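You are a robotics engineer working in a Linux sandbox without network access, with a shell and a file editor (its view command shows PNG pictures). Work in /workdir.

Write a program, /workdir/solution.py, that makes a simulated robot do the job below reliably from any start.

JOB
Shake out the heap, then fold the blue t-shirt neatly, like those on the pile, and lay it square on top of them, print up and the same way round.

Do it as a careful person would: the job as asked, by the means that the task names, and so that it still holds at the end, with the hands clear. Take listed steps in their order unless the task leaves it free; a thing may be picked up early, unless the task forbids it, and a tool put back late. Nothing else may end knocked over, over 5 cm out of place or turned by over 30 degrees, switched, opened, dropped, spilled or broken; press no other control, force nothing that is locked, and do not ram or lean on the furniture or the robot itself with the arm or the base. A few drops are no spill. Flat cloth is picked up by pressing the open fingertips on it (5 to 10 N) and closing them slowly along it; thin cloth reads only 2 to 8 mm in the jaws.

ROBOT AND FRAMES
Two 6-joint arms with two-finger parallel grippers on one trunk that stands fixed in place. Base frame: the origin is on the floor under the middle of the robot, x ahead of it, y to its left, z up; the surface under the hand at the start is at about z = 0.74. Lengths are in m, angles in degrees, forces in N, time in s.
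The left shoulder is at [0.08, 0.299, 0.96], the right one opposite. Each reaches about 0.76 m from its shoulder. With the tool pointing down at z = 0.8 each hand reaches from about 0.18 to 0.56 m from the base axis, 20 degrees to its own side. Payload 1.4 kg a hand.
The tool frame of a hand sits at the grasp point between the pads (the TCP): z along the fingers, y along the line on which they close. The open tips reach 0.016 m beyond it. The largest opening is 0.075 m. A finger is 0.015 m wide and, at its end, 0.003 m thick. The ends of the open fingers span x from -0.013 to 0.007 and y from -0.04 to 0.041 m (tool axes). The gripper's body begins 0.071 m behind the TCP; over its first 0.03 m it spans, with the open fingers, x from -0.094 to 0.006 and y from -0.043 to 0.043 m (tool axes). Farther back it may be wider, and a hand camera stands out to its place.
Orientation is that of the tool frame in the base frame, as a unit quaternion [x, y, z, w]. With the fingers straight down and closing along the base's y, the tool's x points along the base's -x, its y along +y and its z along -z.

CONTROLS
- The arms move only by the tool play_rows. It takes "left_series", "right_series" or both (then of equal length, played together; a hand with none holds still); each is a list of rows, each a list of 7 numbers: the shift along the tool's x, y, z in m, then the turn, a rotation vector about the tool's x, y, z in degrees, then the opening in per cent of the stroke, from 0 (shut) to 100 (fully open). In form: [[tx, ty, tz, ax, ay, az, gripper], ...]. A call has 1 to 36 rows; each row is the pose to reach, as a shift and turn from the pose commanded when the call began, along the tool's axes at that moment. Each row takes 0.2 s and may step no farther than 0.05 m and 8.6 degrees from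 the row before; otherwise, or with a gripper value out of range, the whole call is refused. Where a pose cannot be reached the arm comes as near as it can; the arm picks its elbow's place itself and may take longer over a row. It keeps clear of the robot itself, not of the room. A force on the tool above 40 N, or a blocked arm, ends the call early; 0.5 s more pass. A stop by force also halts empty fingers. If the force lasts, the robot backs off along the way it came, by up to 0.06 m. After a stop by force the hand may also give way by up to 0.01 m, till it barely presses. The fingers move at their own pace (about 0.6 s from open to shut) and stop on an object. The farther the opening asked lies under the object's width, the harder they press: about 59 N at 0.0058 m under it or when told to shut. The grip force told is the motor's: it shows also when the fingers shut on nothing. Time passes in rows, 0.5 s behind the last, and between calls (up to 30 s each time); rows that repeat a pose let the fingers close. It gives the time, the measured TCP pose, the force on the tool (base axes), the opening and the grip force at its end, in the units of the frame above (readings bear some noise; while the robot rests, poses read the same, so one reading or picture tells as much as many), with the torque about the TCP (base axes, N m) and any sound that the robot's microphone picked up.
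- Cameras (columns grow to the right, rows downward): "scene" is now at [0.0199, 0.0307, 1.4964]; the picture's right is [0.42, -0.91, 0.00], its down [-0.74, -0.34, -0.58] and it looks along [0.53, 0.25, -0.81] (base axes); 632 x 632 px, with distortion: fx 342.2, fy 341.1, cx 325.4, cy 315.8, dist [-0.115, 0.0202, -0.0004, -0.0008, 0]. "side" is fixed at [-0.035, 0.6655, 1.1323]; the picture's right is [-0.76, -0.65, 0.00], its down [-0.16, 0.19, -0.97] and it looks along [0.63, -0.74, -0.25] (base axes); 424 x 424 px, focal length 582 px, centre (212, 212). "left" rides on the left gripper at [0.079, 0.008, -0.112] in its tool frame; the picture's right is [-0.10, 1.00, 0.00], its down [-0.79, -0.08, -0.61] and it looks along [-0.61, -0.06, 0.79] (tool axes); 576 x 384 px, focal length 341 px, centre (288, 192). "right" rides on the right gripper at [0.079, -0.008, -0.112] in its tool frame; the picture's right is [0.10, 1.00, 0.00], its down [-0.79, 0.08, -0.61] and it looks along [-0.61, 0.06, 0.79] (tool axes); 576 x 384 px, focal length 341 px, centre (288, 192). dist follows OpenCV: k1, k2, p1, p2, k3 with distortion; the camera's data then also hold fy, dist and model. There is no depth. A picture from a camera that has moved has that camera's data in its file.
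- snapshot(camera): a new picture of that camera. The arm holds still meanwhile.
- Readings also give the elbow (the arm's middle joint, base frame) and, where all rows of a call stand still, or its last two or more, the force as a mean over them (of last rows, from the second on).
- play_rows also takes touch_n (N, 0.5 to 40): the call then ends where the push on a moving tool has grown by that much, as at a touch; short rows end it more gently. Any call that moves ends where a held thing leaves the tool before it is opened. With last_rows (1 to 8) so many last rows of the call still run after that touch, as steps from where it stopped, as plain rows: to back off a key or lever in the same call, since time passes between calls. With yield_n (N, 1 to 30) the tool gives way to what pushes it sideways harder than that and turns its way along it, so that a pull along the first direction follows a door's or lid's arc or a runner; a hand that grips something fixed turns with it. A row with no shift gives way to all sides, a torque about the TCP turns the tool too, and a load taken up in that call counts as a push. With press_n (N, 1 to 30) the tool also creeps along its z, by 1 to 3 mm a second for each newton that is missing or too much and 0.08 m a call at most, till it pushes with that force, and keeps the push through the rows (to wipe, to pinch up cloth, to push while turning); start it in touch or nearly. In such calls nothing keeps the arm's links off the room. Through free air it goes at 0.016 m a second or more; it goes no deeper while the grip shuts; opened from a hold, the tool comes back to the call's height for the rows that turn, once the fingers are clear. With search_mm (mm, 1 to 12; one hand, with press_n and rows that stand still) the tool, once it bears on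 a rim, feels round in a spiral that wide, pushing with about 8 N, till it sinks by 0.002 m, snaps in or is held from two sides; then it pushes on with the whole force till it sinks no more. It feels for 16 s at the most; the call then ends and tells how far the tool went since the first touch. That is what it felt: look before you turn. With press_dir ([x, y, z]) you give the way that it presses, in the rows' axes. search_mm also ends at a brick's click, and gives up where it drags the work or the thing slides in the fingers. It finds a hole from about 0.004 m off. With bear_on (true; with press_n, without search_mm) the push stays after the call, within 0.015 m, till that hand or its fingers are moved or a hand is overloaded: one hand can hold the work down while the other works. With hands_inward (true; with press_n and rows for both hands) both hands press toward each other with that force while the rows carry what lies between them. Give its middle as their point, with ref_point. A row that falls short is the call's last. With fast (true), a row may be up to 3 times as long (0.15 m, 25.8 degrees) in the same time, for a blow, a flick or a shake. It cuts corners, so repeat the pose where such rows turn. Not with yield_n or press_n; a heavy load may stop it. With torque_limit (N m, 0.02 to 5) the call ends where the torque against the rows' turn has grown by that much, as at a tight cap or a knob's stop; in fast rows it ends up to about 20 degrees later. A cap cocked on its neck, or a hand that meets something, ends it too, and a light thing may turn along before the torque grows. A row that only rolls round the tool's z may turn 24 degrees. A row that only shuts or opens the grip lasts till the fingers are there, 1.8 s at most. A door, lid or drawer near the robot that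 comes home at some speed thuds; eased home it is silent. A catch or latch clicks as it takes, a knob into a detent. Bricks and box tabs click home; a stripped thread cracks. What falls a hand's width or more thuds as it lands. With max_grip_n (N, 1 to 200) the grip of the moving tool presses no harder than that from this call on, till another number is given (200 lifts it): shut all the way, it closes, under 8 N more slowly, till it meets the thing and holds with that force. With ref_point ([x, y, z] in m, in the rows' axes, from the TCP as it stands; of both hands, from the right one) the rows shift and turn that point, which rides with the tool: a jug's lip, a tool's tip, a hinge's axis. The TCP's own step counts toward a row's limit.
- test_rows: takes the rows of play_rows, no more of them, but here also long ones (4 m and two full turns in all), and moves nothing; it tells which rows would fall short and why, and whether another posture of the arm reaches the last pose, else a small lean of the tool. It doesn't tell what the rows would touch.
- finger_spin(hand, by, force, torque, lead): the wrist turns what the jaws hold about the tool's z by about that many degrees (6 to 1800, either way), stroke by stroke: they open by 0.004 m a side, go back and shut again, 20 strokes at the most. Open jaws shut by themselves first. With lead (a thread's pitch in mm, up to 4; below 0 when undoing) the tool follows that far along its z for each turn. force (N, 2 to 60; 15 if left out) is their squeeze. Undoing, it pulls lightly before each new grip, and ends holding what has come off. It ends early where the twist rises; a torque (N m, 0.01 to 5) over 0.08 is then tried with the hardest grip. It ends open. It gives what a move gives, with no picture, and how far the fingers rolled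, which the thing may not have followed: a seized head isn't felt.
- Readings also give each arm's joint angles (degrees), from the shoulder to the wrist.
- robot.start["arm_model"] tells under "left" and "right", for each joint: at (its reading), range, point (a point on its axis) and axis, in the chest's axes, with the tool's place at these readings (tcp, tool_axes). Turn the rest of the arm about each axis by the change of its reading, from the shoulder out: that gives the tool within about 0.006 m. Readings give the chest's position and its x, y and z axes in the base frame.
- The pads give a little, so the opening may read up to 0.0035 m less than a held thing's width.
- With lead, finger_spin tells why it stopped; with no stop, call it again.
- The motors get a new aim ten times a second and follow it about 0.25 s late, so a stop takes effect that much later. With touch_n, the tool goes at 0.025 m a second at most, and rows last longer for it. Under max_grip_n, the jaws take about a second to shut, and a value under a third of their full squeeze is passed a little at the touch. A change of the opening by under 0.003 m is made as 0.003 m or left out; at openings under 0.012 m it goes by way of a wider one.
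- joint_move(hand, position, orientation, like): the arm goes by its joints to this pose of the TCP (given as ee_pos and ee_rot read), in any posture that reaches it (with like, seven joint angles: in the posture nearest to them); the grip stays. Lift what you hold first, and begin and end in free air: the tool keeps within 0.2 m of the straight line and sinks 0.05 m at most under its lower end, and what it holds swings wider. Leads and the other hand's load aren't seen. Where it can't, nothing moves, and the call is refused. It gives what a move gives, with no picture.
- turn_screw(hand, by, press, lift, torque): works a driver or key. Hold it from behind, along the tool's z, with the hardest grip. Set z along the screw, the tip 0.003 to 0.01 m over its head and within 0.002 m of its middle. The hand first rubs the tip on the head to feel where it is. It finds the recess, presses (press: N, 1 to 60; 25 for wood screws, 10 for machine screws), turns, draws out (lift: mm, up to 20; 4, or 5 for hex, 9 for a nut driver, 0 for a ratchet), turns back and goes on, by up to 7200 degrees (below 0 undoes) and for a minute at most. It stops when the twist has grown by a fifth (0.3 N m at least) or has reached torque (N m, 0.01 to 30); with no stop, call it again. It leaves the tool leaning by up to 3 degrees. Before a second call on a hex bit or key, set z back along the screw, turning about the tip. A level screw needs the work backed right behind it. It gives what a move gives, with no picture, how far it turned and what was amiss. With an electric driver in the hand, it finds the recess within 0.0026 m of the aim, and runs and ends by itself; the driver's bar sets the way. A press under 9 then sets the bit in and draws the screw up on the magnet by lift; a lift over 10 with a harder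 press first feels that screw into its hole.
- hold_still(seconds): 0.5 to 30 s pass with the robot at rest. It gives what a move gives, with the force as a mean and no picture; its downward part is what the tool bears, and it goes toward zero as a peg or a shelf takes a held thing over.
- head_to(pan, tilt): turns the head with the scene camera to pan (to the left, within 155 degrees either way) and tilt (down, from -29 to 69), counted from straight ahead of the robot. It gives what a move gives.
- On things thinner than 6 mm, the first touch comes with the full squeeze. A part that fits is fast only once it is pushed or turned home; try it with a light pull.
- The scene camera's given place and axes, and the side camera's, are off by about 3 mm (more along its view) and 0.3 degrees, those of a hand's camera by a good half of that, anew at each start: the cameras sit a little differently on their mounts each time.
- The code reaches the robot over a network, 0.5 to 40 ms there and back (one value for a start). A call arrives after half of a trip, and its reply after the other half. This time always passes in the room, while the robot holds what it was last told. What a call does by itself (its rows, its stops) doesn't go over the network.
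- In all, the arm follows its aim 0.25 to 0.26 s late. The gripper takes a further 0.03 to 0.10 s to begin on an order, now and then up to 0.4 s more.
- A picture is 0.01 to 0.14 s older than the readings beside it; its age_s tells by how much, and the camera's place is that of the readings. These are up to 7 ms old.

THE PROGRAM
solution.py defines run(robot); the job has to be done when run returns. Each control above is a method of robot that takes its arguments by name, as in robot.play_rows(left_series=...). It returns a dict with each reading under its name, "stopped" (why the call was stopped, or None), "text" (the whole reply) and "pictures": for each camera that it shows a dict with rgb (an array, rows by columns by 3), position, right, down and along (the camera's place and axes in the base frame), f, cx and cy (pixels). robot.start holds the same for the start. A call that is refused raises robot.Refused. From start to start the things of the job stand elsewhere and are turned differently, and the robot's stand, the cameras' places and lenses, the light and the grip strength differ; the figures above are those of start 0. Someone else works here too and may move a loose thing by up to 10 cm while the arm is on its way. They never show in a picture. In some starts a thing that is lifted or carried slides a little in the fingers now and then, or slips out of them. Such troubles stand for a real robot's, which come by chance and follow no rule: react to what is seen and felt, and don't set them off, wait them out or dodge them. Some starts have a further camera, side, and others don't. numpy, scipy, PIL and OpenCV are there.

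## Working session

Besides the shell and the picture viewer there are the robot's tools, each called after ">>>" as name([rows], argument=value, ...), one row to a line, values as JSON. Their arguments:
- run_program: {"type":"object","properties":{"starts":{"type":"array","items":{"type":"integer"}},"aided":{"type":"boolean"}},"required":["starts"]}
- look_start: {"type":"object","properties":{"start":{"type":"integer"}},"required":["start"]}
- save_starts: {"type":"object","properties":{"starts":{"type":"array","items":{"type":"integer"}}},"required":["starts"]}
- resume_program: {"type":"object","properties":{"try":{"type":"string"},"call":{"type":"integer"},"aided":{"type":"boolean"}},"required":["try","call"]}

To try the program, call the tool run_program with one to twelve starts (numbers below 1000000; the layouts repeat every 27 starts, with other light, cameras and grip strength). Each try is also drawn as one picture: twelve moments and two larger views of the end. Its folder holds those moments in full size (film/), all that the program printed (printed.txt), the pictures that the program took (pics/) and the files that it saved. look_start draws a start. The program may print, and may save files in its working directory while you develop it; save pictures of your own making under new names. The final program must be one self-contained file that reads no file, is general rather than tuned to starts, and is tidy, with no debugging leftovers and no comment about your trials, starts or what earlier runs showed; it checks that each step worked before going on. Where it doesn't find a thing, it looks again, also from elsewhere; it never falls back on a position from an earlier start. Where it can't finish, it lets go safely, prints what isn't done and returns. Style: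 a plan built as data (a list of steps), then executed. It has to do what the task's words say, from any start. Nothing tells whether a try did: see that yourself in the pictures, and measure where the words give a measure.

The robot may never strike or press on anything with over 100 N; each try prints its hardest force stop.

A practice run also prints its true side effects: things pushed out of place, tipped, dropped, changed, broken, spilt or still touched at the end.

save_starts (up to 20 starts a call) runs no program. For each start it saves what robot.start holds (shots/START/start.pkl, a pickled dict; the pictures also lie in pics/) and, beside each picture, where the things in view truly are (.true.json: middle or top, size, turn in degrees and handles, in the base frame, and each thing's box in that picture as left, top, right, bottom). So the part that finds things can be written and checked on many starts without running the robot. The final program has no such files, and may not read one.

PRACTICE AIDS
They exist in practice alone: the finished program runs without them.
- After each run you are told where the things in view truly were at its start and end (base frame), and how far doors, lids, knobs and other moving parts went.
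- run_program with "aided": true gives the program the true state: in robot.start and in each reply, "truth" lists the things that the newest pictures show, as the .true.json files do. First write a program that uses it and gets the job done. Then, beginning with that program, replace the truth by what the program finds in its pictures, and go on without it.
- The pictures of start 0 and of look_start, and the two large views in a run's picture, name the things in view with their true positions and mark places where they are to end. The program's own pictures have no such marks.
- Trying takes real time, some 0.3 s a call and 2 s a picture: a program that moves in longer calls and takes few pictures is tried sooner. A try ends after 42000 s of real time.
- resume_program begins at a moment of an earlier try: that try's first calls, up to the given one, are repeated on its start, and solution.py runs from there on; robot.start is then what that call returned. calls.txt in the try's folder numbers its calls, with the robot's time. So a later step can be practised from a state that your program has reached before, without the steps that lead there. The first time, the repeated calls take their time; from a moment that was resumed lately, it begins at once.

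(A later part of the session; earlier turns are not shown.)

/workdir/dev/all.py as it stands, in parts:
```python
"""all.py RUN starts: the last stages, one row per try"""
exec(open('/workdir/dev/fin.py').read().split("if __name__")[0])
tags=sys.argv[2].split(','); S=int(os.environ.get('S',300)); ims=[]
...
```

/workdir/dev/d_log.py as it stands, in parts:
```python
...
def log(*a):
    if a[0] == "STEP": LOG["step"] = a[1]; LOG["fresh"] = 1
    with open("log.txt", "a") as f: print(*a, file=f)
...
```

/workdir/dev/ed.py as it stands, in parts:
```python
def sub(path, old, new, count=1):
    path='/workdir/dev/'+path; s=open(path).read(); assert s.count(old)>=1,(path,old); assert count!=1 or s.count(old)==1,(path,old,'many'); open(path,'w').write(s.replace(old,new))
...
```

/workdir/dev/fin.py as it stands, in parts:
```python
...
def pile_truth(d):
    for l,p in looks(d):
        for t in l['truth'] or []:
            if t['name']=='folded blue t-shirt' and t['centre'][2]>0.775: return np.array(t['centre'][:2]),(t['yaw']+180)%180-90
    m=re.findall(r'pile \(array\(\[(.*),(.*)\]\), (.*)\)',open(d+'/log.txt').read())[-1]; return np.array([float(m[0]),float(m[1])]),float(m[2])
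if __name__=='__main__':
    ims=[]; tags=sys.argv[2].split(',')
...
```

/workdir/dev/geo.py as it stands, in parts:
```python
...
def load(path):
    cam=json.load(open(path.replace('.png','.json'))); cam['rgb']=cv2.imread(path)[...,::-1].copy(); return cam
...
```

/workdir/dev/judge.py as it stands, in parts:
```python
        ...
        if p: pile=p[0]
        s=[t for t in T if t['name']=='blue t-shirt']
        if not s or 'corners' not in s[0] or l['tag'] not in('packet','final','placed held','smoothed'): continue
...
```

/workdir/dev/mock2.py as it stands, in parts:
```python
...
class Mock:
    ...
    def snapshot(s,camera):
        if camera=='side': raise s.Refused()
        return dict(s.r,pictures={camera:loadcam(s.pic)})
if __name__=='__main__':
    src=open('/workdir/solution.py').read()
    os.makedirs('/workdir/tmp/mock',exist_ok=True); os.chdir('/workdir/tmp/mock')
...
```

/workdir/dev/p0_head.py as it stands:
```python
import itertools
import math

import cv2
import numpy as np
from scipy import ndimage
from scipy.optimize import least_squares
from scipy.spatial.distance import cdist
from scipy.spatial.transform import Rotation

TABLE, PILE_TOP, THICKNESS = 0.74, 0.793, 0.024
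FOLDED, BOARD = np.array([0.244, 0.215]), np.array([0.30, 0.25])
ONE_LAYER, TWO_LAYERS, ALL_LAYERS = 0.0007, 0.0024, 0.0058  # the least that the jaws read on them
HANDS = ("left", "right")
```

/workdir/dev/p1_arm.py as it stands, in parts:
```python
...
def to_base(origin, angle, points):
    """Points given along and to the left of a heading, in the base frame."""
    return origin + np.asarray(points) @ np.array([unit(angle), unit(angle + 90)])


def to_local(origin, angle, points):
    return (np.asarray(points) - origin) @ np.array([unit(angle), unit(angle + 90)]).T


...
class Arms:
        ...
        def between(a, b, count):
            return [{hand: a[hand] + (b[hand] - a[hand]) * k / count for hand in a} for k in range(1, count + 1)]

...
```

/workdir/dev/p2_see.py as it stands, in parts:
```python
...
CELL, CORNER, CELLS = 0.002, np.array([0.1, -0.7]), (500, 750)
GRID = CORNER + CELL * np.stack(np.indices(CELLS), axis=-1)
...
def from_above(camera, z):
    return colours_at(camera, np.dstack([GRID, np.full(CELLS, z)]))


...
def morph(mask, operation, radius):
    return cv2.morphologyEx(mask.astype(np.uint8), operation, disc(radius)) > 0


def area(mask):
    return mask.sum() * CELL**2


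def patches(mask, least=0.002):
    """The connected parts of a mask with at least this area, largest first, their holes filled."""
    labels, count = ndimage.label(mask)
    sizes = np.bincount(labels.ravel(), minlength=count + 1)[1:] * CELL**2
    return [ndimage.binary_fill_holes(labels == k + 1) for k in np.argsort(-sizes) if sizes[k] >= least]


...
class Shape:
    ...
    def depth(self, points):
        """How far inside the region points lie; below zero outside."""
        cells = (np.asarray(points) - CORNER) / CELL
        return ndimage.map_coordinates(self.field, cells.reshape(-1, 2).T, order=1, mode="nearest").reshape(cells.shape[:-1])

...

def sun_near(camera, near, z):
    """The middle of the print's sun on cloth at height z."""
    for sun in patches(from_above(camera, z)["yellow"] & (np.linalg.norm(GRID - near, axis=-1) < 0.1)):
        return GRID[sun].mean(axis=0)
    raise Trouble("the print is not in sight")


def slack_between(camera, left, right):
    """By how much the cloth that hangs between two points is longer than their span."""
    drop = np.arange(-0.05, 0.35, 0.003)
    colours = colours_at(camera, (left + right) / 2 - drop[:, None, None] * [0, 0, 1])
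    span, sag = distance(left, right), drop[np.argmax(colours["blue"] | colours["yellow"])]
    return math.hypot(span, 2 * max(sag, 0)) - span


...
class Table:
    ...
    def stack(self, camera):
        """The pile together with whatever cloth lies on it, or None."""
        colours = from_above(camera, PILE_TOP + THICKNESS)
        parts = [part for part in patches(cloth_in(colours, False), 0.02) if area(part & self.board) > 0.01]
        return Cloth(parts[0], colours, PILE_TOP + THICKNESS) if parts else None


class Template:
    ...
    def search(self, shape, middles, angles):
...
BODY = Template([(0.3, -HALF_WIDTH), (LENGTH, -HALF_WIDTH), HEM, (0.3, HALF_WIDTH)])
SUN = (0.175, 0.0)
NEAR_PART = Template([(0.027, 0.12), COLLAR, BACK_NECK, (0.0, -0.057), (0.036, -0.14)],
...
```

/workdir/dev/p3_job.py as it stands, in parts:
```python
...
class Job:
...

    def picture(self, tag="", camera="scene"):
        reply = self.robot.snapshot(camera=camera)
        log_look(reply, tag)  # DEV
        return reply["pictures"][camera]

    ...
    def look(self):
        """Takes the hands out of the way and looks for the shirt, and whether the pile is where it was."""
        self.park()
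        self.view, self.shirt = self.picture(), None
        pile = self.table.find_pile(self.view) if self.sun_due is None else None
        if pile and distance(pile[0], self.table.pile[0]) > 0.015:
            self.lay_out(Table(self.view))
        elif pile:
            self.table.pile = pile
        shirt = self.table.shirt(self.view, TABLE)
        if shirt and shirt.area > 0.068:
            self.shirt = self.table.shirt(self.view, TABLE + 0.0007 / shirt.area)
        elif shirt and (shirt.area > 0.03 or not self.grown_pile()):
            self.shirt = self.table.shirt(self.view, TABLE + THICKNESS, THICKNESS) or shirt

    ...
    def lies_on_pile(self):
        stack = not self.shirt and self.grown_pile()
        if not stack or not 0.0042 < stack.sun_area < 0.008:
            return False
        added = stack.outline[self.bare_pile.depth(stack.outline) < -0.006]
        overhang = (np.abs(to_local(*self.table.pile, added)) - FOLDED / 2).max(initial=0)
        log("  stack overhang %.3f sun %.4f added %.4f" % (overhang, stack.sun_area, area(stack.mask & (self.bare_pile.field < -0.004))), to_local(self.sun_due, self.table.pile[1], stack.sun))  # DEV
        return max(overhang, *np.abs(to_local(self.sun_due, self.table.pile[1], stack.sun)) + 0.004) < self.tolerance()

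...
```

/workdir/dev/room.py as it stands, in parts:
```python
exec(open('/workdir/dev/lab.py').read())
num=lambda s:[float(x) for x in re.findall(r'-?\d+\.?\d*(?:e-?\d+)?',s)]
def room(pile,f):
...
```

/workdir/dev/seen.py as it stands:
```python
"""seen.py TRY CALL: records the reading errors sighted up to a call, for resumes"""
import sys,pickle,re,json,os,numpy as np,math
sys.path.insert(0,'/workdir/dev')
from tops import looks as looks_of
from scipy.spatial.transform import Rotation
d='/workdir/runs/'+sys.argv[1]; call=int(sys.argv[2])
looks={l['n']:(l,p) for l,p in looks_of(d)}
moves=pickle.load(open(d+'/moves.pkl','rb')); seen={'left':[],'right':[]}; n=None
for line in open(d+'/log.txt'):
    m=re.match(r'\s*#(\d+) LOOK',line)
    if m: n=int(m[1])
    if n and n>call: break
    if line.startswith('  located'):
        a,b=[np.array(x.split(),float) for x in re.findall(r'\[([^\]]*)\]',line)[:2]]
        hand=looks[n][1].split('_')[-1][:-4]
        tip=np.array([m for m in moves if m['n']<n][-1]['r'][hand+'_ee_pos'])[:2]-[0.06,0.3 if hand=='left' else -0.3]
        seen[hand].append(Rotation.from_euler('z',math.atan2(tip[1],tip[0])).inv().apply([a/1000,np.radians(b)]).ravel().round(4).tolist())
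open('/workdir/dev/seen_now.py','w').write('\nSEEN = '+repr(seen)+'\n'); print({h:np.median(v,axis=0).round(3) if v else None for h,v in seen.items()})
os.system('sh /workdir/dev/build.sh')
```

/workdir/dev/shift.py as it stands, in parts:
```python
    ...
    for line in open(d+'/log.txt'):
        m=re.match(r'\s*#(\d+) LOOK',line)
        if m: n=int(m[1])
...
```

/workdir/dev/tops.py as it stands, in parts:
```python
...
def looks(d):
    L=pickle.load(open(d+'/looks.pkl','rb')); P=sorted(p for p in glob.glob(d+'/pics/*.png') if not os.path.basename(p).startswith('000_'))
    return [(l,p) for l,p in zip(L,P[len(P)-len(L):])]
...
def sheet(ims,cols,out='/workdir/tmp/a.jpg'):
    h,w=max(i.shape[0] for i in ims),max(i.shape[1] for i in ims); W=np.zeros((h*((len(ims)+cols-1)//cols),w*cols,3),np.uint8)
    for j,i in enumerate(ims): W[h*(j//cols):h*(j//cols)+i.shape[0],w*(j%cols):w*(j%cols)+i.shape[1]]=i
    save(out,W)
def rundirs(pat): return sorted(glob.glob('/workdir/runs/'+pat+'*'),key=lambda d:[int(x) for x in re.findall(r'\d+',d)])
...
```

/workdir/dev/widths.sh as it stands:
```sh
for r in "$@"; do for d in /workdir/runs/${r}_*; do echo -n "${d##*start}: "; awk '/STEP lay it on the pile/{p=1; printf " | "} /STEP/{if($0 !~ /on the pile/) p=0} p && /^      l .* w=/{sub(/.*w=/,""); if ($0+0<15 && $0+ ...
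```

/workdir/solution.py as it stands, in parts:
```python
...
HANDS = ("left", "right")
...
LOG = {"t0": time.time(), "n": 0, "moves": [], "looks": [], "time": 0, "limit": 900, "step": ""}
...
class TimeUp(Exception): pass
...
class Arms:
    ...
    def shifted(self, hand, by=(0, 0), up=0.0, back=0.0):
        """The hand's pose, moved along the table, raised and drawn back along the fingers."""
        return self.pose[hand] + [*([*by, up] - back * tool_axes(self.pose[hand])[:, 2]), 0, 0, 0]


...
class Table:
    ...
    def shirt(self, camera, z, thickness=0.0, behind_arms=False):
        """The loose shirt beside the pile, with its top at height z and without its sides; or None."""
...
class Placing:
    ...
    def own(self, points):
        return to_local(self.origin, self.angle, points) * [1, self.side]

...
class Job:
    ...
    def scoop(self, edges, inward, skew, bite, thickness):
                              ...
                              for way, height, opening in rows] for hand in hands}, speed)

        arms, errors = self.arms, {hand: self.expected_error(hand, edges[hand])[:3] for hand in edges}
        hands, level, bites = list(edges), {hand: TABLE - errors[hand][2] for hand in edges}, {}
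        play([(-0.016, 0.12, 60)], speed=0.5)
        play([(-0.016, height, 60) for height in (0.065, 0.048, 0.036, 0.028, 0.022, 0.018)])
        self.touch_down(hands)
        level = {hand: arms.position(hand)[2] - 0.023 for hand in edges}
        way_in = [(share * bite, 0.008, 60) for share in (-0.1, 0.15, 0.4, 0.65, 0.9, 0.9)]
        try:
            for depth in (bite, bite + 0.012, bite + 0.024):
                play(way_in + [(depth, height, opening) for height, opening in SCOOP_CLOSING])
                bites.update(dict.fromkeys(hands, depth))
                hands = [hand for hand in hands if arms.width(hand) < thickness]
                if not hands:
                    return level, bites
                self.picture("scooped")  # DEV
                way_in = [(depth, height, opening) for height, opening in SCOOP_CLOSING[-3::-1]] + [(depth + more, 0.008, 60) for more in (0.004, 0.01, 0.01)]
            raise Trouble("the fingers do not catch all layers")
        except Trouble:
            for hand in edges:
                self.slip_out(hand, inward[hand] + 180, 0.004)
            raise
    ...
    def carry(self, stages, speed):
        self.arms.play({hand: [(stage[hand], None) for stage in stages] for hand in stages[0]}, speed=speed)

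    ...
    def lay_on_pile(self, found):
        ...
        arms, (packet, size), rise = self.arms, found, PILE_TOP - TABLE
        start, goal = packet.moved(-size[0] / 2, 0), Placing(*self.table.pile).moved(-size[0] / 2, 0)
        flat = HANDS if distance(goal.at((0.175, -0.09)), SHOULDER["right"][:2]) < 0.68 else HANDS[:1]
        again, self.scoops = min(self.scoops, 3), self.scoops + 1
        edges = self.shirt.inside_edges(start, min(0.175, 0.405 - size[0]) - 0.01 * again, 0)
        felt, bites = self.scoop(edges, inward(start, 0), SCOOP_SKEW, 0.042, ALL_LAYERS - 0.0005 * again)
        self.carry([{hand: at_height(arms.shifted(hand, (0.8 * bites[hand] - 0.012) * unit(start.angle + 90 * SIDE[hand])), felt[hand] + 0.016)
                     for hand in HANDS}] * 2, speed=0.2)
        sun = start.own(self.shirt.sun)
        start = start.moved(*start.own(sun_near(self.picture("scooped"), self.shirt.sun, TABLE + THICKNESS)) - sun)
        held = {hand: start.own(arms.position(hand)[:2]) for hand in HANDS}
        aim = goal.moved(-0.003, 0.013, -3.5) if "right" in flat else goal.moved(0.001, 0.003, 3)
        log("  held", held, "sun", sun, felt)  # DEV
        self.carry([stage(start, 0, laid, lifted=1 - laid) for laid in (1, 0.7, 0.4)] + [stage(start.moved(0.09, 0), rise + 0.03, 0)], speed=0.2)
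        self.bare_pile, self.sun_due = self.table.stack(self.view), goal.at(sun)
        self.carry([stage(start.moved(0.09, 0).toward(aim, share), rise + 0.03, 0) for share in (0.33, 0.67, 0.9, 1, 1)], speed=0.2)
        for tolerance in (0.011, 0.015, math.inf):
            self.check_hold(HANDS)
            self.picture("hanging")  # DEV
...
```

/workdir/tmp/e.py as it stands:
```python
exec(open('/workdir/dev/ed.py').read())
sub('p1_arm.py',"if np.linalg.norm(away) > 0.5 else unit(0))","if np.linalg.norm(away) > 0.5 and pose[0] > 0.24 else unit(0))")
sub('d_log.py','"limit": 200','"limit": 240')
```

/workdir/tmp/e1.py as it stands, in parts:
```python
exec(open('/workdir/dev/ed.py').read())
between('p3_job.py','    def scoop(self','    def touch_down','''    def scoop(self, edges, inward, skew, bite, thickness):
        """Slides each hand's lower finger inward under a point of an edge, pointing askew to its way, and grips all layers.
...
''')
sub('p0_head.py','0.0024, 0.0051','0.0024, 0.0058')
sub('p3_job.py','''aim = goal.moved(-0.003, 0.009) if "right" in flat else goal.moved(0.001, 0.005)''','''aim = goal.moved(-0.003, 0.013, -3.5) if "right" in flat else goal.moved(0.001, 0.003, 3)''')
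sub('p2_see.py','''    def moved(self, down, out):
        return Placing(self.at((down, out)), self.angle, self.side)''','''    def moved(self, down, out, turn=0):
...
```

View /workdir/tmp/a.jpg

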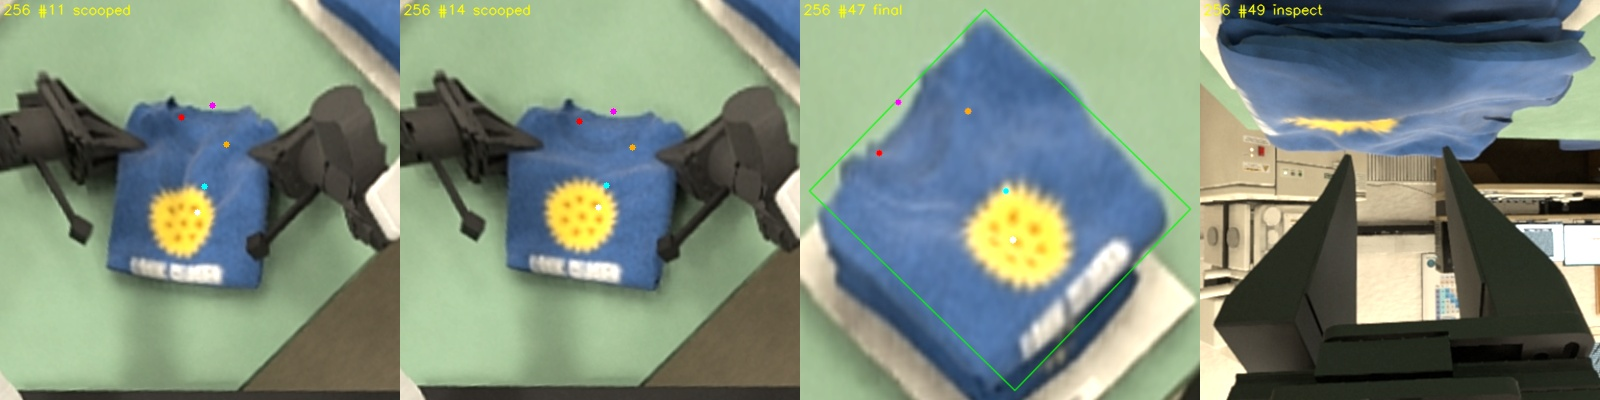

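```bash
cd /workdir && grep -B6 -A6 "STOP" runs/050*/log.txt | cut -c1-220; grep -H "stack over" runs/04[2-9]*/log.txt | cut -c6-; cat dev/stackcheck.py
```

```text
042_start215/log.txt:  stack overhang 0.001 sun 0.0065 [0.005 0.006]
042_start220/log.txt:  stack overhang 0.007 sun 0.0059 [ 0.005 -0.004]
042_start224/log.txt:  stack overhang 0.027 sun 0.0061 [ 0.    -0.008]
042_start238/log.txt:  stack overhang 0.011 sun 0.0059 [ 0.005 -0.005]
042_start239/log.txt:  stack overhang 0.012 sun 0.0067 [-0.003 -0.011]
042_start241/log.txt:  stack overhang 0.017 sun 0.0050 [0.003 0.004]
047_start243/log.txt:  stack overhang 0.014 sun 0.0054 added 0.0049 [0.002 0.002]
047_start245/log.txt:  stack overhang 0.014 sun 0.0061 added 0.0042 [-0.007  0.005]
047_start246/log.txt:  stack overhang 0.007 sun 0.0063 added 0.0081 [ 0.006 -0.006]
047_start248/log.txt:  stack overhang 0.010 sun 0.0058 added 0.0061 [ 0.008 -0.006]
047_start251/log.txt:  stack overhang 0.004 sun 0.0062 added 0.0095 [-0.011 -0.006]
047_start252/log.txt:  stack overhang 0.000 sun 0.0057 added 0.0027 [ 0.007 -0.008]
047_start254/log.txt:  stack overhang 0.015 sun 0.0057 added 0.0071 [ 0.006 -0.005]
047_start256/log.txt:  stack overhang 0.009 sun 0.0049 added 0.0089 [0.002 0.002]
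047_start258/log.txt:  stack overhang 0.009 sun 0.0066 added 0.0097 [-0.014 -0.016]
047_start260/log.txt:  stack overhang 0.000 sun 0.0063 added 0.0051 [-0.005  0.008]
047_start263/log.txt:  stack overhang 0.011 sun 0.0060 added 0.0079 [ 0.004 -0.001]
047_start268/log.txt:  stack overhang 0.005 sun 0.0049 added 0.0100 [ 0.    -0.002]
048_start258/log.txt:  stack overhang 0.012 sun 0.0054 added 0.0078 [-0.015 -0.017]
049_start258/log.txt:  stack overhang 0.016 sun 0.0058 added 0.0080 [-0.017 -0.017]
exec(open('/workdir/dev/lab.py').read())
for arg in sys.argv[1:]:
    base,*more=arg.split('+'); d='/workdir/runs/'+base; L=looks(d)
    if not any(l['tag']=='placed held' for l,p in L): continue
    table=Table(load([p for l,p in L if l['tag']=='survey'][-1]))
    n=[l['n'] for l,p in L if l['tag']=='placed held'][0]
    view=load([p for l,p in L if l['tag'] in('packet','final') and l['n']<n][-1]); table.pile=table.find_pile(view) or table.pile; bare=table.stack(view)
    for l,p in [(l,p) for l,p in L if l['n']>n]+[x for m in more for x in looks('/workdir/runs/'+m)]:
        if l['tag']!='final' or 'scene' not in p: continue
        s=table.stack(load(p)); added=s.outline[bare.depth(s.outline)<-0.006]; o=to_local(*table.pile,added)
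        print(p.split('/')[-3],l['n'],'front %.0f back %.0f left %.0f right %.0f'%tuple(1000*(np.array([o[:,0].max(),-o[:,0].min(),o[:,1].max(),-o[:,1].min()])-FOLDED.repeat(2)/2)),'sun %.4f'%s.sun_area,to_local(*table.pile,s.sun))
```

```bash
cd /workdir && python3 dev/stackcheck.py 042_start224 042_start241 047_start256+050_start256 047_start258+048_start258+049_start258 047_start251 047_start268; python3 dev/judge.py 042 | grep -A30 "224\|241" | grep "final\|start"; grep STOP runs/047_start256/log.txt | cut -c1-200
```

```text
042_start224 159 front -14 back -4 left -37 right 27 sun 0.0061 [-0.063  0.008]
042_start241 197 front 2 back -18 left -7 right 17 sun 0.0050 [-0.047  0.014]
047_start256 198 front -11 back -1 left -2 right 9 sun 0.0049 [-0.038  0.011]
050_start256 47 front -5 back -4 left 21 right -0 sun 0.0047 [-0.037  0.012]
047_start258 180 front -15 back 9 left -45 right 4 sun 0.0066 [-0.055 -0.014]
048_start258 44 front -8 back 12 left -12 right 13 sun 0.0054 [-0.056 -0.015]
049_start258 45 front -10 back 15 left -2 right 16 sun 0.0058 [-0.059 -0.014]
047_start251 161 front 4 back 4 left -22 right 1 sun 0.0062 [-0.041 -0.007]
047_start268 190 front 0 back -6 left -56 right 5 sun 0.0049 [-0.045  0.008]
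   final corners [[-105, -100], [-109, 107], [125, -87], [96, 103]] neck [108  -5] hem [[99, 58], [94, -8]] high 40 mean 15
042_start220
   final corners [[-103, -110], [-116, 104], [107, -100], [108, 111]] neck [103  24] hem [[115, 78], [98, -20]] high 41 mean 14
042_start224
   final corners [[-33, 262], [-187, 406], [-58, 559], [113, 403]] neck [ 48 342] hem [[78, 356], [11, 314]] high -11 mean -39
   final corners [[-111, -109], [-97, 103], [110, -98], [87, 86]] neck [99  2] hem [[106, 33], [94, -44]] high 45 mean 17
042_start226
042_start231
   final corners [[-36, 443], [109, 266], [251, 367], [138, 549]] neck [181 308] hem [[193, 345], [120, 332]] high -13 mean -39
   final corners [[-102, -110], [-101, 94], [106, -94], [108, 96]] neck [118   6] hem [[96, 35], [62, -45]] high 60 mean 16
042_start238
   final corners [[-102, -114], [-112, 99], [105, -95], [98, 112]] neck [116  11] hem [[113, 57], [95, -43]] high 41 mean 14
042_start239
   final corners [[-91, -111], [-97, 93], [136, -82], [110, 101]] neck [104 -11] hem [[119, 37], [125, -20]] high 67 mean 16
042_start241
   final corners [[-5, 264], [-87, 449], [199, 352], [87, 544]] neck [101 292] hem [[138, 320], [53, 286]] high 2 mean -39
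   final corners [[-102, -102], [-95, 102], [103, -102], [106, 92]] neck [109 -19] hem [[69, 29], [97, -59]] high 58 mean 18
  #116 t=188.0 real=1857 rows=11 STOP=stopped in row 8 (left hand): the force on the tool passed its limit at 40 N (the readings are from after the stop); the commanded pose is now the measured one
```

```bash
cd /workdir && cat dev/judge.py; cat > dev/suncheck.py <<'EOF'
exec(open('/workdir/dev/fin.py').read().split("if __name__")[0])
num=lambda s:[float(x) for x in re.findall(r'-?\d+\.?\d*(?:e-?\d+)?',s)]
def sun2(camera, near, z, R=0.044):
    colours=from_above(camera,z)
    for sun in patches(colours["yellow"] & (np.linalg.norm(GRID - near, axis=-1) < 0.1),0.001):
        rim=GRID[sun & ~morph(sun,cv2.MORPH_ERODE,0.002) & morph(colours["blue"],cv2.MORPH_DILATE,0.01)]
        c=GRID[sun].mean(axis=0)
        return c, least_squares(lambda m: np.linalg.norm(rim-m,axis=1)-R, c).x, area(sun)
for run in sys.argv[1:]:
  for d in rundirs(run):
    L=looks(d); P=pile_truth(d)
    offs=[];n=0
    for line in open(d+'/log.txt'):
        m=re.match(r'\s*#(\d+) LOOK',line)
        if m: n=int(m[1])
        if line.startswith('  held'): sun=np.array(num(line.split('sun')[1])[:2])
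        if line.startswith('  packet'): size=num(line)[3:5]
        if line.startswith('  off'): offs.append((n,num(line),sun,size))
    if not offs: continue
    fin=[(l,p) for l,p in L if l['tag']=='final' and l['n']>offs[-1][0]]
    for n,off,sun,size in offs:
        l,p=[(l,p) for l,p in L if l['n']==n][0]
        c,c2,a=sun2(load(p),to_base(*P,(-0.04,0)),PILE_TOP+THICKNESS)
        s='%s L%2d len %.0f area %2.0f off %-10s circle %-12s'%(d.split('/')[-1],int(d.split('start')[-1])%27,size[0]*1000,a*1e4,np.array(off).astype(int),(np.array(off)+1000*to_local(c,P[1],c2)).round().astype(int))
        if fin and n==offs[-1][0]:
            l,p=fin[0]; t=[t for t in l['truth'] if t['name']=='blue t-shirt'][0]
            f,_,a=sun2(load(p),to_base(*P,(-0.04,0)),PILE_TOP+THICKNESS)
            C=1000*to_local(*P,np.array(t['corners'])[:,:2]); C=C[np.argsort(C[:,0])]; neck=1000*to_local(*P,t['neck'][:2])
            s+=' final sun %-10s true centre %-10s back %.0f neck %.0f side %.0f'%((np.array(off)+1000*to_local(c,P[1],f)).round().astype(int),(1000*to_local(*P,t['centre'][:2])).round().astype(int),C[:2,0].mean(),neck[0],C[:,1].mean())
        print(s)
EOF
python3 dev/suncheck.py 042 047 048 049 050 | sort -k2.2n
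```

```text
"""judge.py RUN: true corners of the shirt in the true pile's frame (mm), and packet sizes"""
import sys,pickle,numpy as np,math
sys.path.insert(0,'/workdir/dev')
from tops import rundirs
np.set_printoptions(linewidth=200)
for pat in sys.argv[1:]:
  for d in rundirs(pat):
    L=pickle.load(open(d+'/looks.pkl','rb')); pile=None; out=[]
    for l in L:
        T=l['truth'] or []
        p=[t for t in T if t['name'].startswith('folded') and t['centre'][2]>0.775]
        if p: pile=p[0]
        s=[t for t in T if t['name']=='blue t-shirt']
        if not s or 'corners' not in s[0] or l['tag'] not in('packet','final','placed held','smoothed'): continue
        s=s[0]; c=np.array(s['corners'])[:,:2]; sides=np.linalg.norm(c-np.roll(c,1,0),axis=1)
        if l['tag']=='packet': line=f"packet sides {(sides*1000).round().astype(int)} high {1000*(s['top_z']-0.74):.0f}"
        else:
            a=math.radians((pile['yaw']+90+90)%180-90); R=np.array([[math.cos(a),-math.sin(a)],[math.sin(a),math.cos(a)]])
            own=lambda q:((np.array(q)[...,:2]-pile['centre'][:2])@R*1000).round().astype(int)
            line=f"{l['tag']} corners {sorted(own(c).tolist(),key=lambda q:(q[0]>0,q[1]))} neck {own(s['neck'])} hem {own(s['own_corners'][:2]).tolist()} high {1000*(s['top_z']-0.793):.0f} mean {1000*(s['centre'][2]-0.793):.0f}"
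        if not out or out[-1]!=line: out.append(line)
    if out: print(d.split('/')[-1]); print('\n'.join('   '+o for o in out))
042_start215 L26 len 232 area 63 off [7 5]      circle [7 5]        final sun [4 6]      true centre [-4  2]    back -107 neck 108 side 6
042_start220 L 4 len 229 area 60 off [ 8 -5]    circle [ 8 -5]      final sun [ 4 -4]    true centre [-10  -3]  back -108 neck 104 side 1
042_start224 L 8 len 229 area 56 off [-1 -5]    circle [-1 -5]      final sun [ 0 -9]    true centre [-10 -13]  back -104 neck 99 side -3
042_start231 L15 len 228 area 31 off [ 1 -1]    circle [ -6 -19]    final sun [  2 -10]  true centre [ -3 -12]  back -102 neck 118 side -7
042_start238 L22 len 233 area 61 off [ 7 -7]    circle [ 7 -7]      final sun [ 6 -5]    true centre [-5 -2]    back -106 neck 117 side 1
042_start239 L23 len 227 area 64 off [-4 -9]    circle [-8 -6]      final sun [  2 -14]  true centre [ 4 -8]    back -94 neck 104 side 0
042_start241 L25 len 227 area 47 off [4 5]      circle [ 2 -2]      final sun [4 4]      true centre [ -4 -10]  back -99 neck 107 side -6
042_start241 L25 len 227 area 49 off [-7 20]    circle [-8 15]     
047_start243 L 0 len 230 area 53 off [2 2]      circle [2 2]        final sun [2 3]      true centre [-10   6]  back -107 neck 104 side 1
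047_start245 L 2 len 224 area 60 off [-5  6]    circle [-5  6]      final sun [-7  5]    true centre [-16   9]  back -114 neck 102 side 8
047_start246 L 3 len 232 area 62 off [ 6 -6]    circle [ 6 -6]      final sun [ 6 -6]    true centre [-2 -5]    back -105 neck 118 side -5
047_start248 L 5 len 227 area 57 off [ 9 -8]    circle [ 9 -8]      final sun [ 8 -7]    true centre [-5 -1]    back -99 neck 113 side 1
047_start251 L 8 len 245 area 63 off [-10   0]  circle [-10   0]    final sun [-11  -7]  true centre [-12  -9]  back -116 neck 113 side -6
047_start252 L 9 len 222 area 53 off [ 7 -7]    circle [ 7 -7]      final sun [ 7 -8]    true centre [-10   2]  back -103 neck 94 side -0
047_start254 L11 len 231 area 60 off [ 9 -6]    circle [ 9 -6]      final sun [ 6 -4]    true centre [-3  2]    back -101 neck 116 side 3
047_start256 L13 len 228 area 34 off [ 5 10]    circle [4 8]        final sun [2 2]      true centre [-5 -3]    back -109 neck 117 side -1
047_start258 L15 len 228 area 20 off [0 2]      circle [-15 -23]    final sun [-14 -16]  true centre [-30 -26]  back -116 neck 105 side -6
047_start258 L15 len 228 area 21 off [-12   4]  circle [-19 -21]   
047_start260 L17 len 235 area 61 off [-1  6]    circle [-1  6]      final sun [-4  9]    true centre [-13   5]  back -118 neck 103 side 11
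047_start263 L20 len 225 area 62 off [ 6 -2]    circle [ 6 -2]      final sun [ 4 -1]    true centre [-1 -6]    back -106 neck 108 side 1
047_start268 L25 len 237 area 34 off [ 7 15]    circle [ 2 -1]     
047_start268 L25 len 237 area 38 off [4 5]      circle [-1 -9]      final sun [ 0 -2]    true centre [-8 -6]    back -109 neck 112 side -4
048_start258 L15 len 231 area 23 off [-5  0]    circle [-17 -22]    final sun [-15 -17]  true centre [-23 -12]  back -123 neck 98 side -11
049_start258 L15 len 231 area 21 off [-4  3]    circle [-15 -21]    final sun [-16 -17]  true centre [-22 -12]  back -123 neck 101 side -9
050_start256 L13 len 229 area 31 off [ 2 11]    circle [4 8]        final sun [3 4]      true centre [-5 -1]    back -108 neck 120 side 9
```

```bash
cd /workdir && cat > tmp/e2.py <<'EOF'
exec(open('/workdir/dev/ed.py').read())
between('p2_see.py','def sun_near(','def slack_between','''def sun_near(camera, near, z):
    """The middle of the print's sun on cloth at height z, judged mostly by its rim, as a hand may hide a part; near if none shows."""
    colours = from_above(camera, z)
    for sun in patches(colours["yellow"] & (np.linalg.norm(GRID - near, axis=-1) < 0.1), 0.0008):
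        middle = GRID[sun].mean(axis=0)
        rim = GRID[sun & ~morph(sun, cv2.MORPH_ERODE, CELL) & morph(colours["blue"], cv2.MORPH_DILATE, 0.01)]
        centre = least_squares(lambda point: np.append(np.linalg.norm(rim - point, axis=1) - SUN_RADIUS, point - middle), middle).x
        return 0.8 * centre + 0.2 * middle
    return near


''')
sub('p2_see.py','SUN = (0.175, 0.0)','SUN, SUN_RADIUS = (0.175, 0.0), 0.044')
sub('p3_job.py','''        added = stack.outline[self.bare_pile.depth(stack.outline) < -0.006]
        overhang = (np.abs(to_local(*self.table.pile, added)) - FOLDED / 2).max(initial=0)
''','''        added, eye = stack.outline[self.bare_pile.depth(stack.outline) < -0.006], self.view["position"]
        edges = [added + (added - eye[:2]) * lower / (eye[2] - PILE_TOP) for lower in (-0.006, 0.012)]  # the outline may be its upper or lower edge
        overhang = (np.abs(to_local(*self.table.pile, edges)) - FOLDED / 2).max(axis=2).min(axis=0).max(initial=0)
''')
EOF
python3 tmp/e2.py && cat > dev/final.py <<'EOF'
"""writes the tidy program to /workdir/solution.py (or to the given path)"""
import re,sys
s=''.join(open('/workdir/dev/'+f).read() for f in ('p0_head.py','p1_arm.py','p2_see.py','p3_job.py'))
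s=''.join(l for l in s.splitlines(True) if '# DEV' not in l)
old='''    def picture(self, tag="", camera="scene"):
        reply = self.robot.snapshot(camera=camera)
        return reply["pictures"][camera]
'''
assert old in s
s=s.replace(old,'''    def picture(self, camera="scene"):
        return self.robot.snapshot(camera=camera)["pictures"][camera]
''')
s=re.sub(r'self\.picture\("[a-z ]+"(?:, )?','self.picture(',s)
s=re.sub(r'\n\n\n(    def )',r'\n\n\1',s)
assert not re.search(r'\blog\(|LOG|DEV|side_look',s)
compile(s,'solution.py','exec')
open(sys.argv[1] if len(sys.argv)>1 else '/workdir/solution.py','w').write(s)
EOF
python3 dev/final.py tmp/final.py && wc tmp/final.py && grep -n "picture(" tmp/final.py; python3 -m pyflakes tmp/final.py; python3 dev/seen.py 047_start258 120; cat dev/mock2.py | head -70
```

```text
 1382  9197 78498 tmp/final.py
684:    def picture(self, camera="scene"):
720:        self.view, self.shirt = self.picture(), None
770:        error = reading_error(self.picture(hand), tip, marks, self.expected_error(hand, tip))
933:            slack = slack_between(self.picture(), *map(arms.position, HANDS))
1042:        shirt = self.table.shirt(self.picture(), TABLE + 0.007, behind_arms=True)
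1132:            view = self.picture()
1288:        start = start.moved(*start.own(sun_near(self.picture(), self.shirt.sun, TABLE + THICKNESS)) - sun)
1300:            off = goal.own(sun_near(self.picture(), self.sun_due, PILE_TOP + THICKNESS)) - sun
{'left': array([ 0.004,  0.003, -0.   ,  0.048,  0.006, -0.053]), 'right': array([-0.002, -0.006, -0.009,  0.018,  0.032,  0.004])}
"""Kinematic stand-in with synthetic pictures: runs every step of the plan."""
import sys,pickle,glob,json,os,numpy as np,cv2,time
from scipy.spatial.transform import Rotation as Rot
sys.path.insert(0,'/workdir/dev')
def loadcam(p):
    cam=json.load(open(p.replace('.png','.json'))); cam={k:(np.array(v) if isinstance(v,list) else v) for k,v in cam.items()}; cam['rgb']=cv2.imread(p)[...,::-1].copy(); return cam
class Mock:
    class Refused(Exception): pass
    def __init__(s,start,pic):
        s.start=pickle.load(open(f'/workdir/shots/{start}/start.pkl','rb')); s.r={k:v for k,v in s.start.items() if k!='pictures'}; s.pic=pic; s.r['stopped']=None; s.r['text']=''
    def play_rows(s,fast=False,**kw):
        n=0
        for h in ('left','right'):
            rows=kw.get(h+'_series')
            if not rows: continue
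            assert 1<=len(rows)<=36; n=len(rows); prev=np.zeros(7); k=3 if fast else 1
            for r in rows:
                r=np.array(r); assert np.linalg.norm(r[:3]-prev[:3])<=0.05*k,(r,prev)
                a=np.degrees((Rot.from_rotvec(prev[3:6],degrees=True).inv()*Rot.from_rotvec(r[3:6],degrees=True)).magnitude()); assert a<=8.6*k,(a,r,prev); prev=r
            R=Rot.from_quat(s.r[h+'_ee_rot']); s.r[h+'_ee_pos']=list(np.array(s.r[h+'_ee_pos'])+R.apply(r[:3])); s.r[h+'_ee_rot']=list((R*Rot.from_rotvec(r[3:6],degrees=True)).as_quat())
            s.r[h+'_gripper_width']=max(0.006,r[6]*0.00075)
        s.r['time']=round(s.r['time']+0.2*n+0.6,1)
        return dict(s.r,pictures={})
    def joint_move(s,hand,position,orientation):
        s.r[hand+'_ee_pos']=position; s.r[hand+'_ee_rot']=orientation; return dict(s.r,pictures={})
    def head_to(s,**kw): return dict(s.r,pictures={})
    def hold_still(s,**kw): return dict(s.r,pictures={})
    def snapshot(s,camera):
        if camera=='side': raise s.Refused()
        return dict(s.r,pictures={camera:loadcam(s.pic)})
if __name__=='__main__':
    src=open('/workdir/solution.py').read()
    os.makedirs('/workdir/tmp/mock',exist_ok=True); os.chdir('/workdir/tmp/mock')
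    if os.path.exists('log.txt'): os.remove('log.txt')
    g={}; exec(compile(src,'/workdir/solution.py','exec'),g)
    class Fake:
        def __init__(s,st):
            GRID=g['GRID']; t=[t for f in glob.glob(f'/workdir/shots/{st}/pics/*.true.json') for t in json.load(open(f))['things'] if t['name']=='folded blue t-shirt' and t['centre'][2]>0.775]
            s.pile=(np.array(t[0]['centre'][:2]),(t[0]['yaw']+90+90)%180-90) if t else (np.array([0.725,-0.13]),45.)
            rot=st in (8,13,15,23,25)
            s.top=((GRID.sum(-1)>0.31)&(GRID.sum(-1)<1.15)&(GRID[...,0]>0.18)) if rot else ((GRID[...,0]>(0.26 if s.pile[0][0]>0.46 else 0.21))&(GRID[...,0]<0.8)&(abs(GRID[...,1]-0.03)<0.55))
            s.top_depth=g['Shape'](s.top).depth
            s.free=g['Shape'](s.top&~np.all(np.abs(g['to_local'](*s.pile,GRID)+[0.008,0])<g['BOARD']/2+0.004,axis=-1))
        def find_pile(s,cam): return s.pile
    RealTable=g['Table']
    for st in map(int,sys.argv[1].split(',')):
        pic=f'/workdir/keep/survey/{st}.png'
        g['Table']=RealTable if os.path.exists(pic) else (lambda cam:Fake(st))
        if not os.path.exists(pic): pic=f'/workdir/shots/{st}/pics/000_scene.png'
        g['LOG']['limit']=1e9
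        job=g['Job'](g['Counting'](Mock(st,pic)))
        def synth(poly,frame,up=True,sun=None):
            m=np.zeros(g['CELLS'],np.uint8); P=((frame.at(np.array(poly))-g['CORNER'])/g['CELL'])[:,::-1].round().astype(np.int32); cv2.fillPoly(m,[P],1)
            sh=g['Shape'](m>0); sh.sun=frame.at(sun or g['SUN']) if up else None; sh.sun_area=0.006*up; sh.marks={}; g['reading_error']=lambda *a:np.zeros(6); job.table.shirt=lambda cam,z=0,t=0,behind_arms=0:sh; g["sun_near"]=lambda c,n,z:n; job.shirt=sh; return sh
        half=[g[k] for k in ('BACK_NECK','COLLAR','SEAM','CUFF_TOP','CUFF_LOW','ARMPIT','HEM')]
        full=half+[(a,-b) for a,b in half[::-1]]
        DEV=[]
        orig=job.arms.resolved
        def spy(w):
            p,gap=orig(w)
            for h in w: DEV.append((h[0],np.linalg.norm((p[h]-w[h])[:3]),np.linalg.norm((p[h]-w[h])[3:]),gap,np.array(w[h]),p[h]))
            return p,gap
        job.arms.resolved=spy
        def step(name,f):
            t=time.process_time(); t0=job.arms.reading['time']; g['log']('STEP',name); DEV.clear()
            try: f(); res='ok'
            except g['Trouble'] as e: res='TROUBLE '+str(e)
            job.let_go()
            print(name,res,'%.0fs cpu%.1f'%(job.arms.reading['time']-t0,time.process_time()-t),'d%.0f a%.0f g%.0f'%(1000*max(d[1] for d in DEV),max(d[2] for d in DEV),1000*min(d[3] for d in DEV)) if DEV else '',end=' | ',flush=True)
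            if name in sys.argv[2:]:
python3.13: No module named pyflakes
```

```bash
cd /workdir && timeout 550 python3 dev/mock2.py 0,20,15 | cut -c1-330
```

```text
survey ok 2s cpu0.4 d0 a6 g35 | far ok 15s cpu0.3 d0 a30 g35 | near ok 15s cpu0.2 d0 a18 g35 | closer ok 9s cpu0.1 d0 a3 g35 | half ok 23s cpu0.3 d0 a22 g34 | turn ok 19s cpu0.1 d0 a8 g35 | pile ok 35s cpu0.3 d0 a8 g35 | LAYOUT 0 flat [0.46 0.38] -88.0 down [0.5  0.35] -76.0 strip [0.41 0.33] -76.0 pile [ 0.49 -0.3 ] 4
survey ok 2s cpu0.4 d0 a6 g35 | far ok 15s cpu0.3 d0 a35 g35 | near ok 16s cpu0.4 d0 a38 g35 | closer ok 9s cpu0.1 d0 a3 g35 | half ok 23s cpu0.3 d0 a22 g34 | turn ok 19s cpu0.1 d0 a8 g35 | pile ok 34s cpu0.3 d0 a8 g35 | LAYOUT 20 flat [0.43 0.38] -88.0 down [0.47 0.34] -76.0 strip [0.41 0.33] -76.0 pile [ 0.44 -0.3 ] -2
survey ok 2s cpu0.4 d0 a0 g35 | far ok 18s cpu0.6 d18 a60 g35 | near ok 16s cpu0.5 d0 a53 g35 | closer ok 9s cpu0.1 d0 a12 g35 | half ok 23s cpu0.3 d0 a30 g35 | turn ok 19s cpu0.2 d15 a18 g35 | pile ok 69s cpu0.8 d15 a25 g35 | LAYOUT 15 flat [0.36 0.46] -72.0 down [0.44 0.43] -70.0 strip [0.36 0.37] -70.0 pile [ 0.74 -0.15] 58
```

>>> resume_program(try="047_start258", call=120, aided=true)

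```text
start 258: the program ran to its end; ended at 266 s after 47 calls; force stops 0; side effects: none; picture: runs/051_start258/film.png
truly, at the start (base frame, m): blue t-shirt middle [0.383, 0.284, 0.777], its own corners (two of the hem, then the upper outer ends) [[0.423, 0.341, 0.742], [0.412, 0.288, 0.742], [0.312, 0.199, 0.741], [0.348, 0.339, 0.745]], the middle of its top edge [0.355, 0.265, 0.797], 17% lying open
truly, at the end (base frame, m): blue t-shirt middle [0.729, -0.204, 0.804], its own corners (two of the hem, then the upper outer ends) [[0.767, -0.265, 0.755], [0.868, -0.212, 0.76], [0.765, -0.272, 0.814], [0.677, -0.161, 0.799]], the middle of its top edge [0.791, -0.088, 0.795], 29% lying open
```

```bash
cd /workdir && sh dev/widths.sh 051; python3 dev/judge.py 051; grep "off\|stack" runs/051*/log.txt; S=400 C=4 python3 dev/all.py 051 "placed held,final,inspect:hand" 258
```

```text
258:  | l5.2 r6.0 ; l6.4 ; l6.2 r5.8 H r5.6 
051_start258
   placed held corners [[-107, -112], [-104, 89], [59, -79], [81, 96]] neck [95  6] hem [[-86, -119], [76, -47]] high 79 mean 25
   placed held corners [[-108, -113], [-104, 89], [58, -100], [81, 95]] neck [96  6] hem [[-86, -112], [69, -55]] high 68 mean 20
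   placed held corners [[-108, -114], [-105, 89], [58, -100], [82, 102]] neck [95  7] hem [[-86, -112], [69, -55]] high 68 mean 20
   final corners [[-23, -187], [-156, -81], [-93, 98], [81, 86]] neck [ 78 -24] hem [[-86, -95], [11, -154]] high 47 mean 11
  off [-8. -4.]
```

View /workdir/tmp/a.jpg

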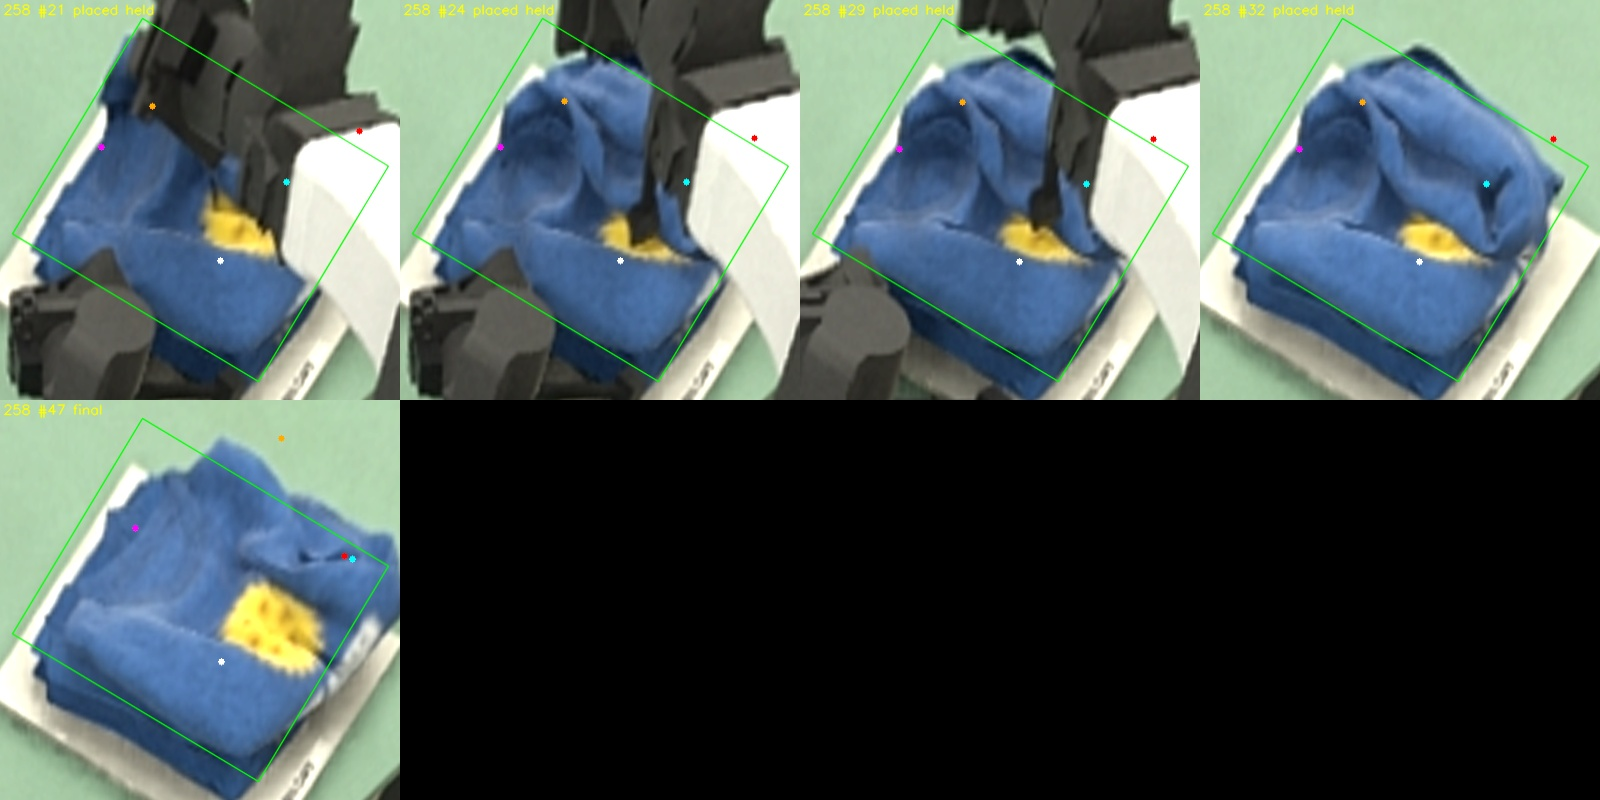

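```bash
cd /workdir && python3 - <<'EOF'
s=open('/workdir/solution.py').read()
s=s.replace('''                bites.update(dict.fromkeys(hands, depth))
''','''                bites.update(dict.fromkeys(hands, depth))
                for hand in hands: self.picture("scooped", hand)
''').replace('''        way_in = [(share * bite''','''        for hand in hands: self.picture("scooped", hand)
        way_in = [(share * bite''').replace('''        sun = start.own(self.shirt.sun)
''','''        sun = start.own(self.shirt.sun)
        self.picture("scooped", "left"); self.carry([{hand: arms.shifted(hand, up=0.04) for hand in HANDS}], speed=0.2); self.picture("scooped", "left"); self.picture("scooped", "right"); self.picture("scooped"); raise TimeUp()
''')
open('/workdir/solution.py','w').write(s)
EOF
```

```text
(no output)
```

>>> resume_program(try="047_start258", call=120, aided=true)

```text
start 258: the program ran to its end; ended at 225 s after 33 calls; force stops 1, the hardest at 40 N; side effects: open day tee is still touched; picture: runs/052_start258/film.png
truly, at the start (base frame, m): blue t-shirt middle [0.383, 0.284, 0.777], its own corners (two of the hem, then the upper outer ends) [[0.423, 0.341, 0.742], [0.412, 0.288, 0.742], [0.312, 0.199, 0.741], [0.348, 0.339, 0.745]], the middle of its top edge [0.355, 0.265, 0.797], 17% lying open
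truly, at the end (base frame, m): blue t-shirt middle [0.481, 0.12, 0.771], its own corners (two of the hem, then the upper outer ends) [[0.583, 0.162, 0.775], [0.563, 0.077, 0.779], [0.455, 0.08, 0.763], [0.5, 0.102, 0.789]], the middle of its top edge [0.592, 0.11, 0.769], 25% lying open; folded blue t-shirt middle [0.723, -0.145, 0.762], turned -34.0 degrees; folded blue t-shirt middle [0.73, -0.143, 0.783], turned -31.0 degrees; shirt board middle [0.724, -0.151, 0.746], turned -33.0 degrees; ion gun leaflet middle [0.731, 0.533, 0.873], turned -45.0 degrees
Could not lay it on the pile: stopped in row 8 (left hand): the force on the tool passed its limit at 40 N (the readings are from after the stop); the commanded pose is now the measured one.
```

```bash
cd /workdir && sh dev/widths.sh 052; cat > dev/hands.py <<'EOF'
"""hands.py TRY tag: hand pictures, turned upright for a lying hand"""
exec(open('/workdir/dev/lab.py').read())
ims=[]
for t in sys.argv[2:]:
  for l,p in looks('/workdir/runs/'+t):
    name=p.split('_')[-1][:-4]
    if l['tag']!=sys.argv[1] or name not in os.environ.get('H','left,right'): continue
    im=np.ascontiguousarray(np.rot90(load(p)['rgb'],1 if name=='left' else -1))
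    im=(255*(im/255.)**0.7).astype(np.uint8); k=float(os.environ.get('K',1)); im=cv2.resize(im,None,fx=k,fy=k,interpolation=cv2.INTER_AREA)
    cv2.putText(im,f"{t[:3]}/{t[9:]} #{l['n']} {name} {1000*l['r'][name+'_gripper_width']:.1f}",(3,14),0,0.5,(255,255,0),1,cv2.LINE_AA); ims.append(im)
sheet(ims,min(len(ims),int(os.environ.get('C',4))))
EOF
python3 dev/hands.py scooped 052_start258
```

```text
258:  | ; ;  | ; ; l6.2 r8.4 ; ; l6.4 ; l6.2 ; ; ; Traceback (most recent call last):
  File "/workdir/dev/hands.py", line 10, in <module>
    cv2.putText(im,f"{t[:3]}/{t[9:]} #{l['n']} {name} {1000*l['r'][name+'_gripper_width']:.1f}",(3,14),0,0.5,(255,255,0),1,cv2.LINE_AA); ims.append(im)
                                                            ~~~~~~^^^^^^^^^^^^^^^^^^^^^^^
KeyError: 'left_gripper_width'
```

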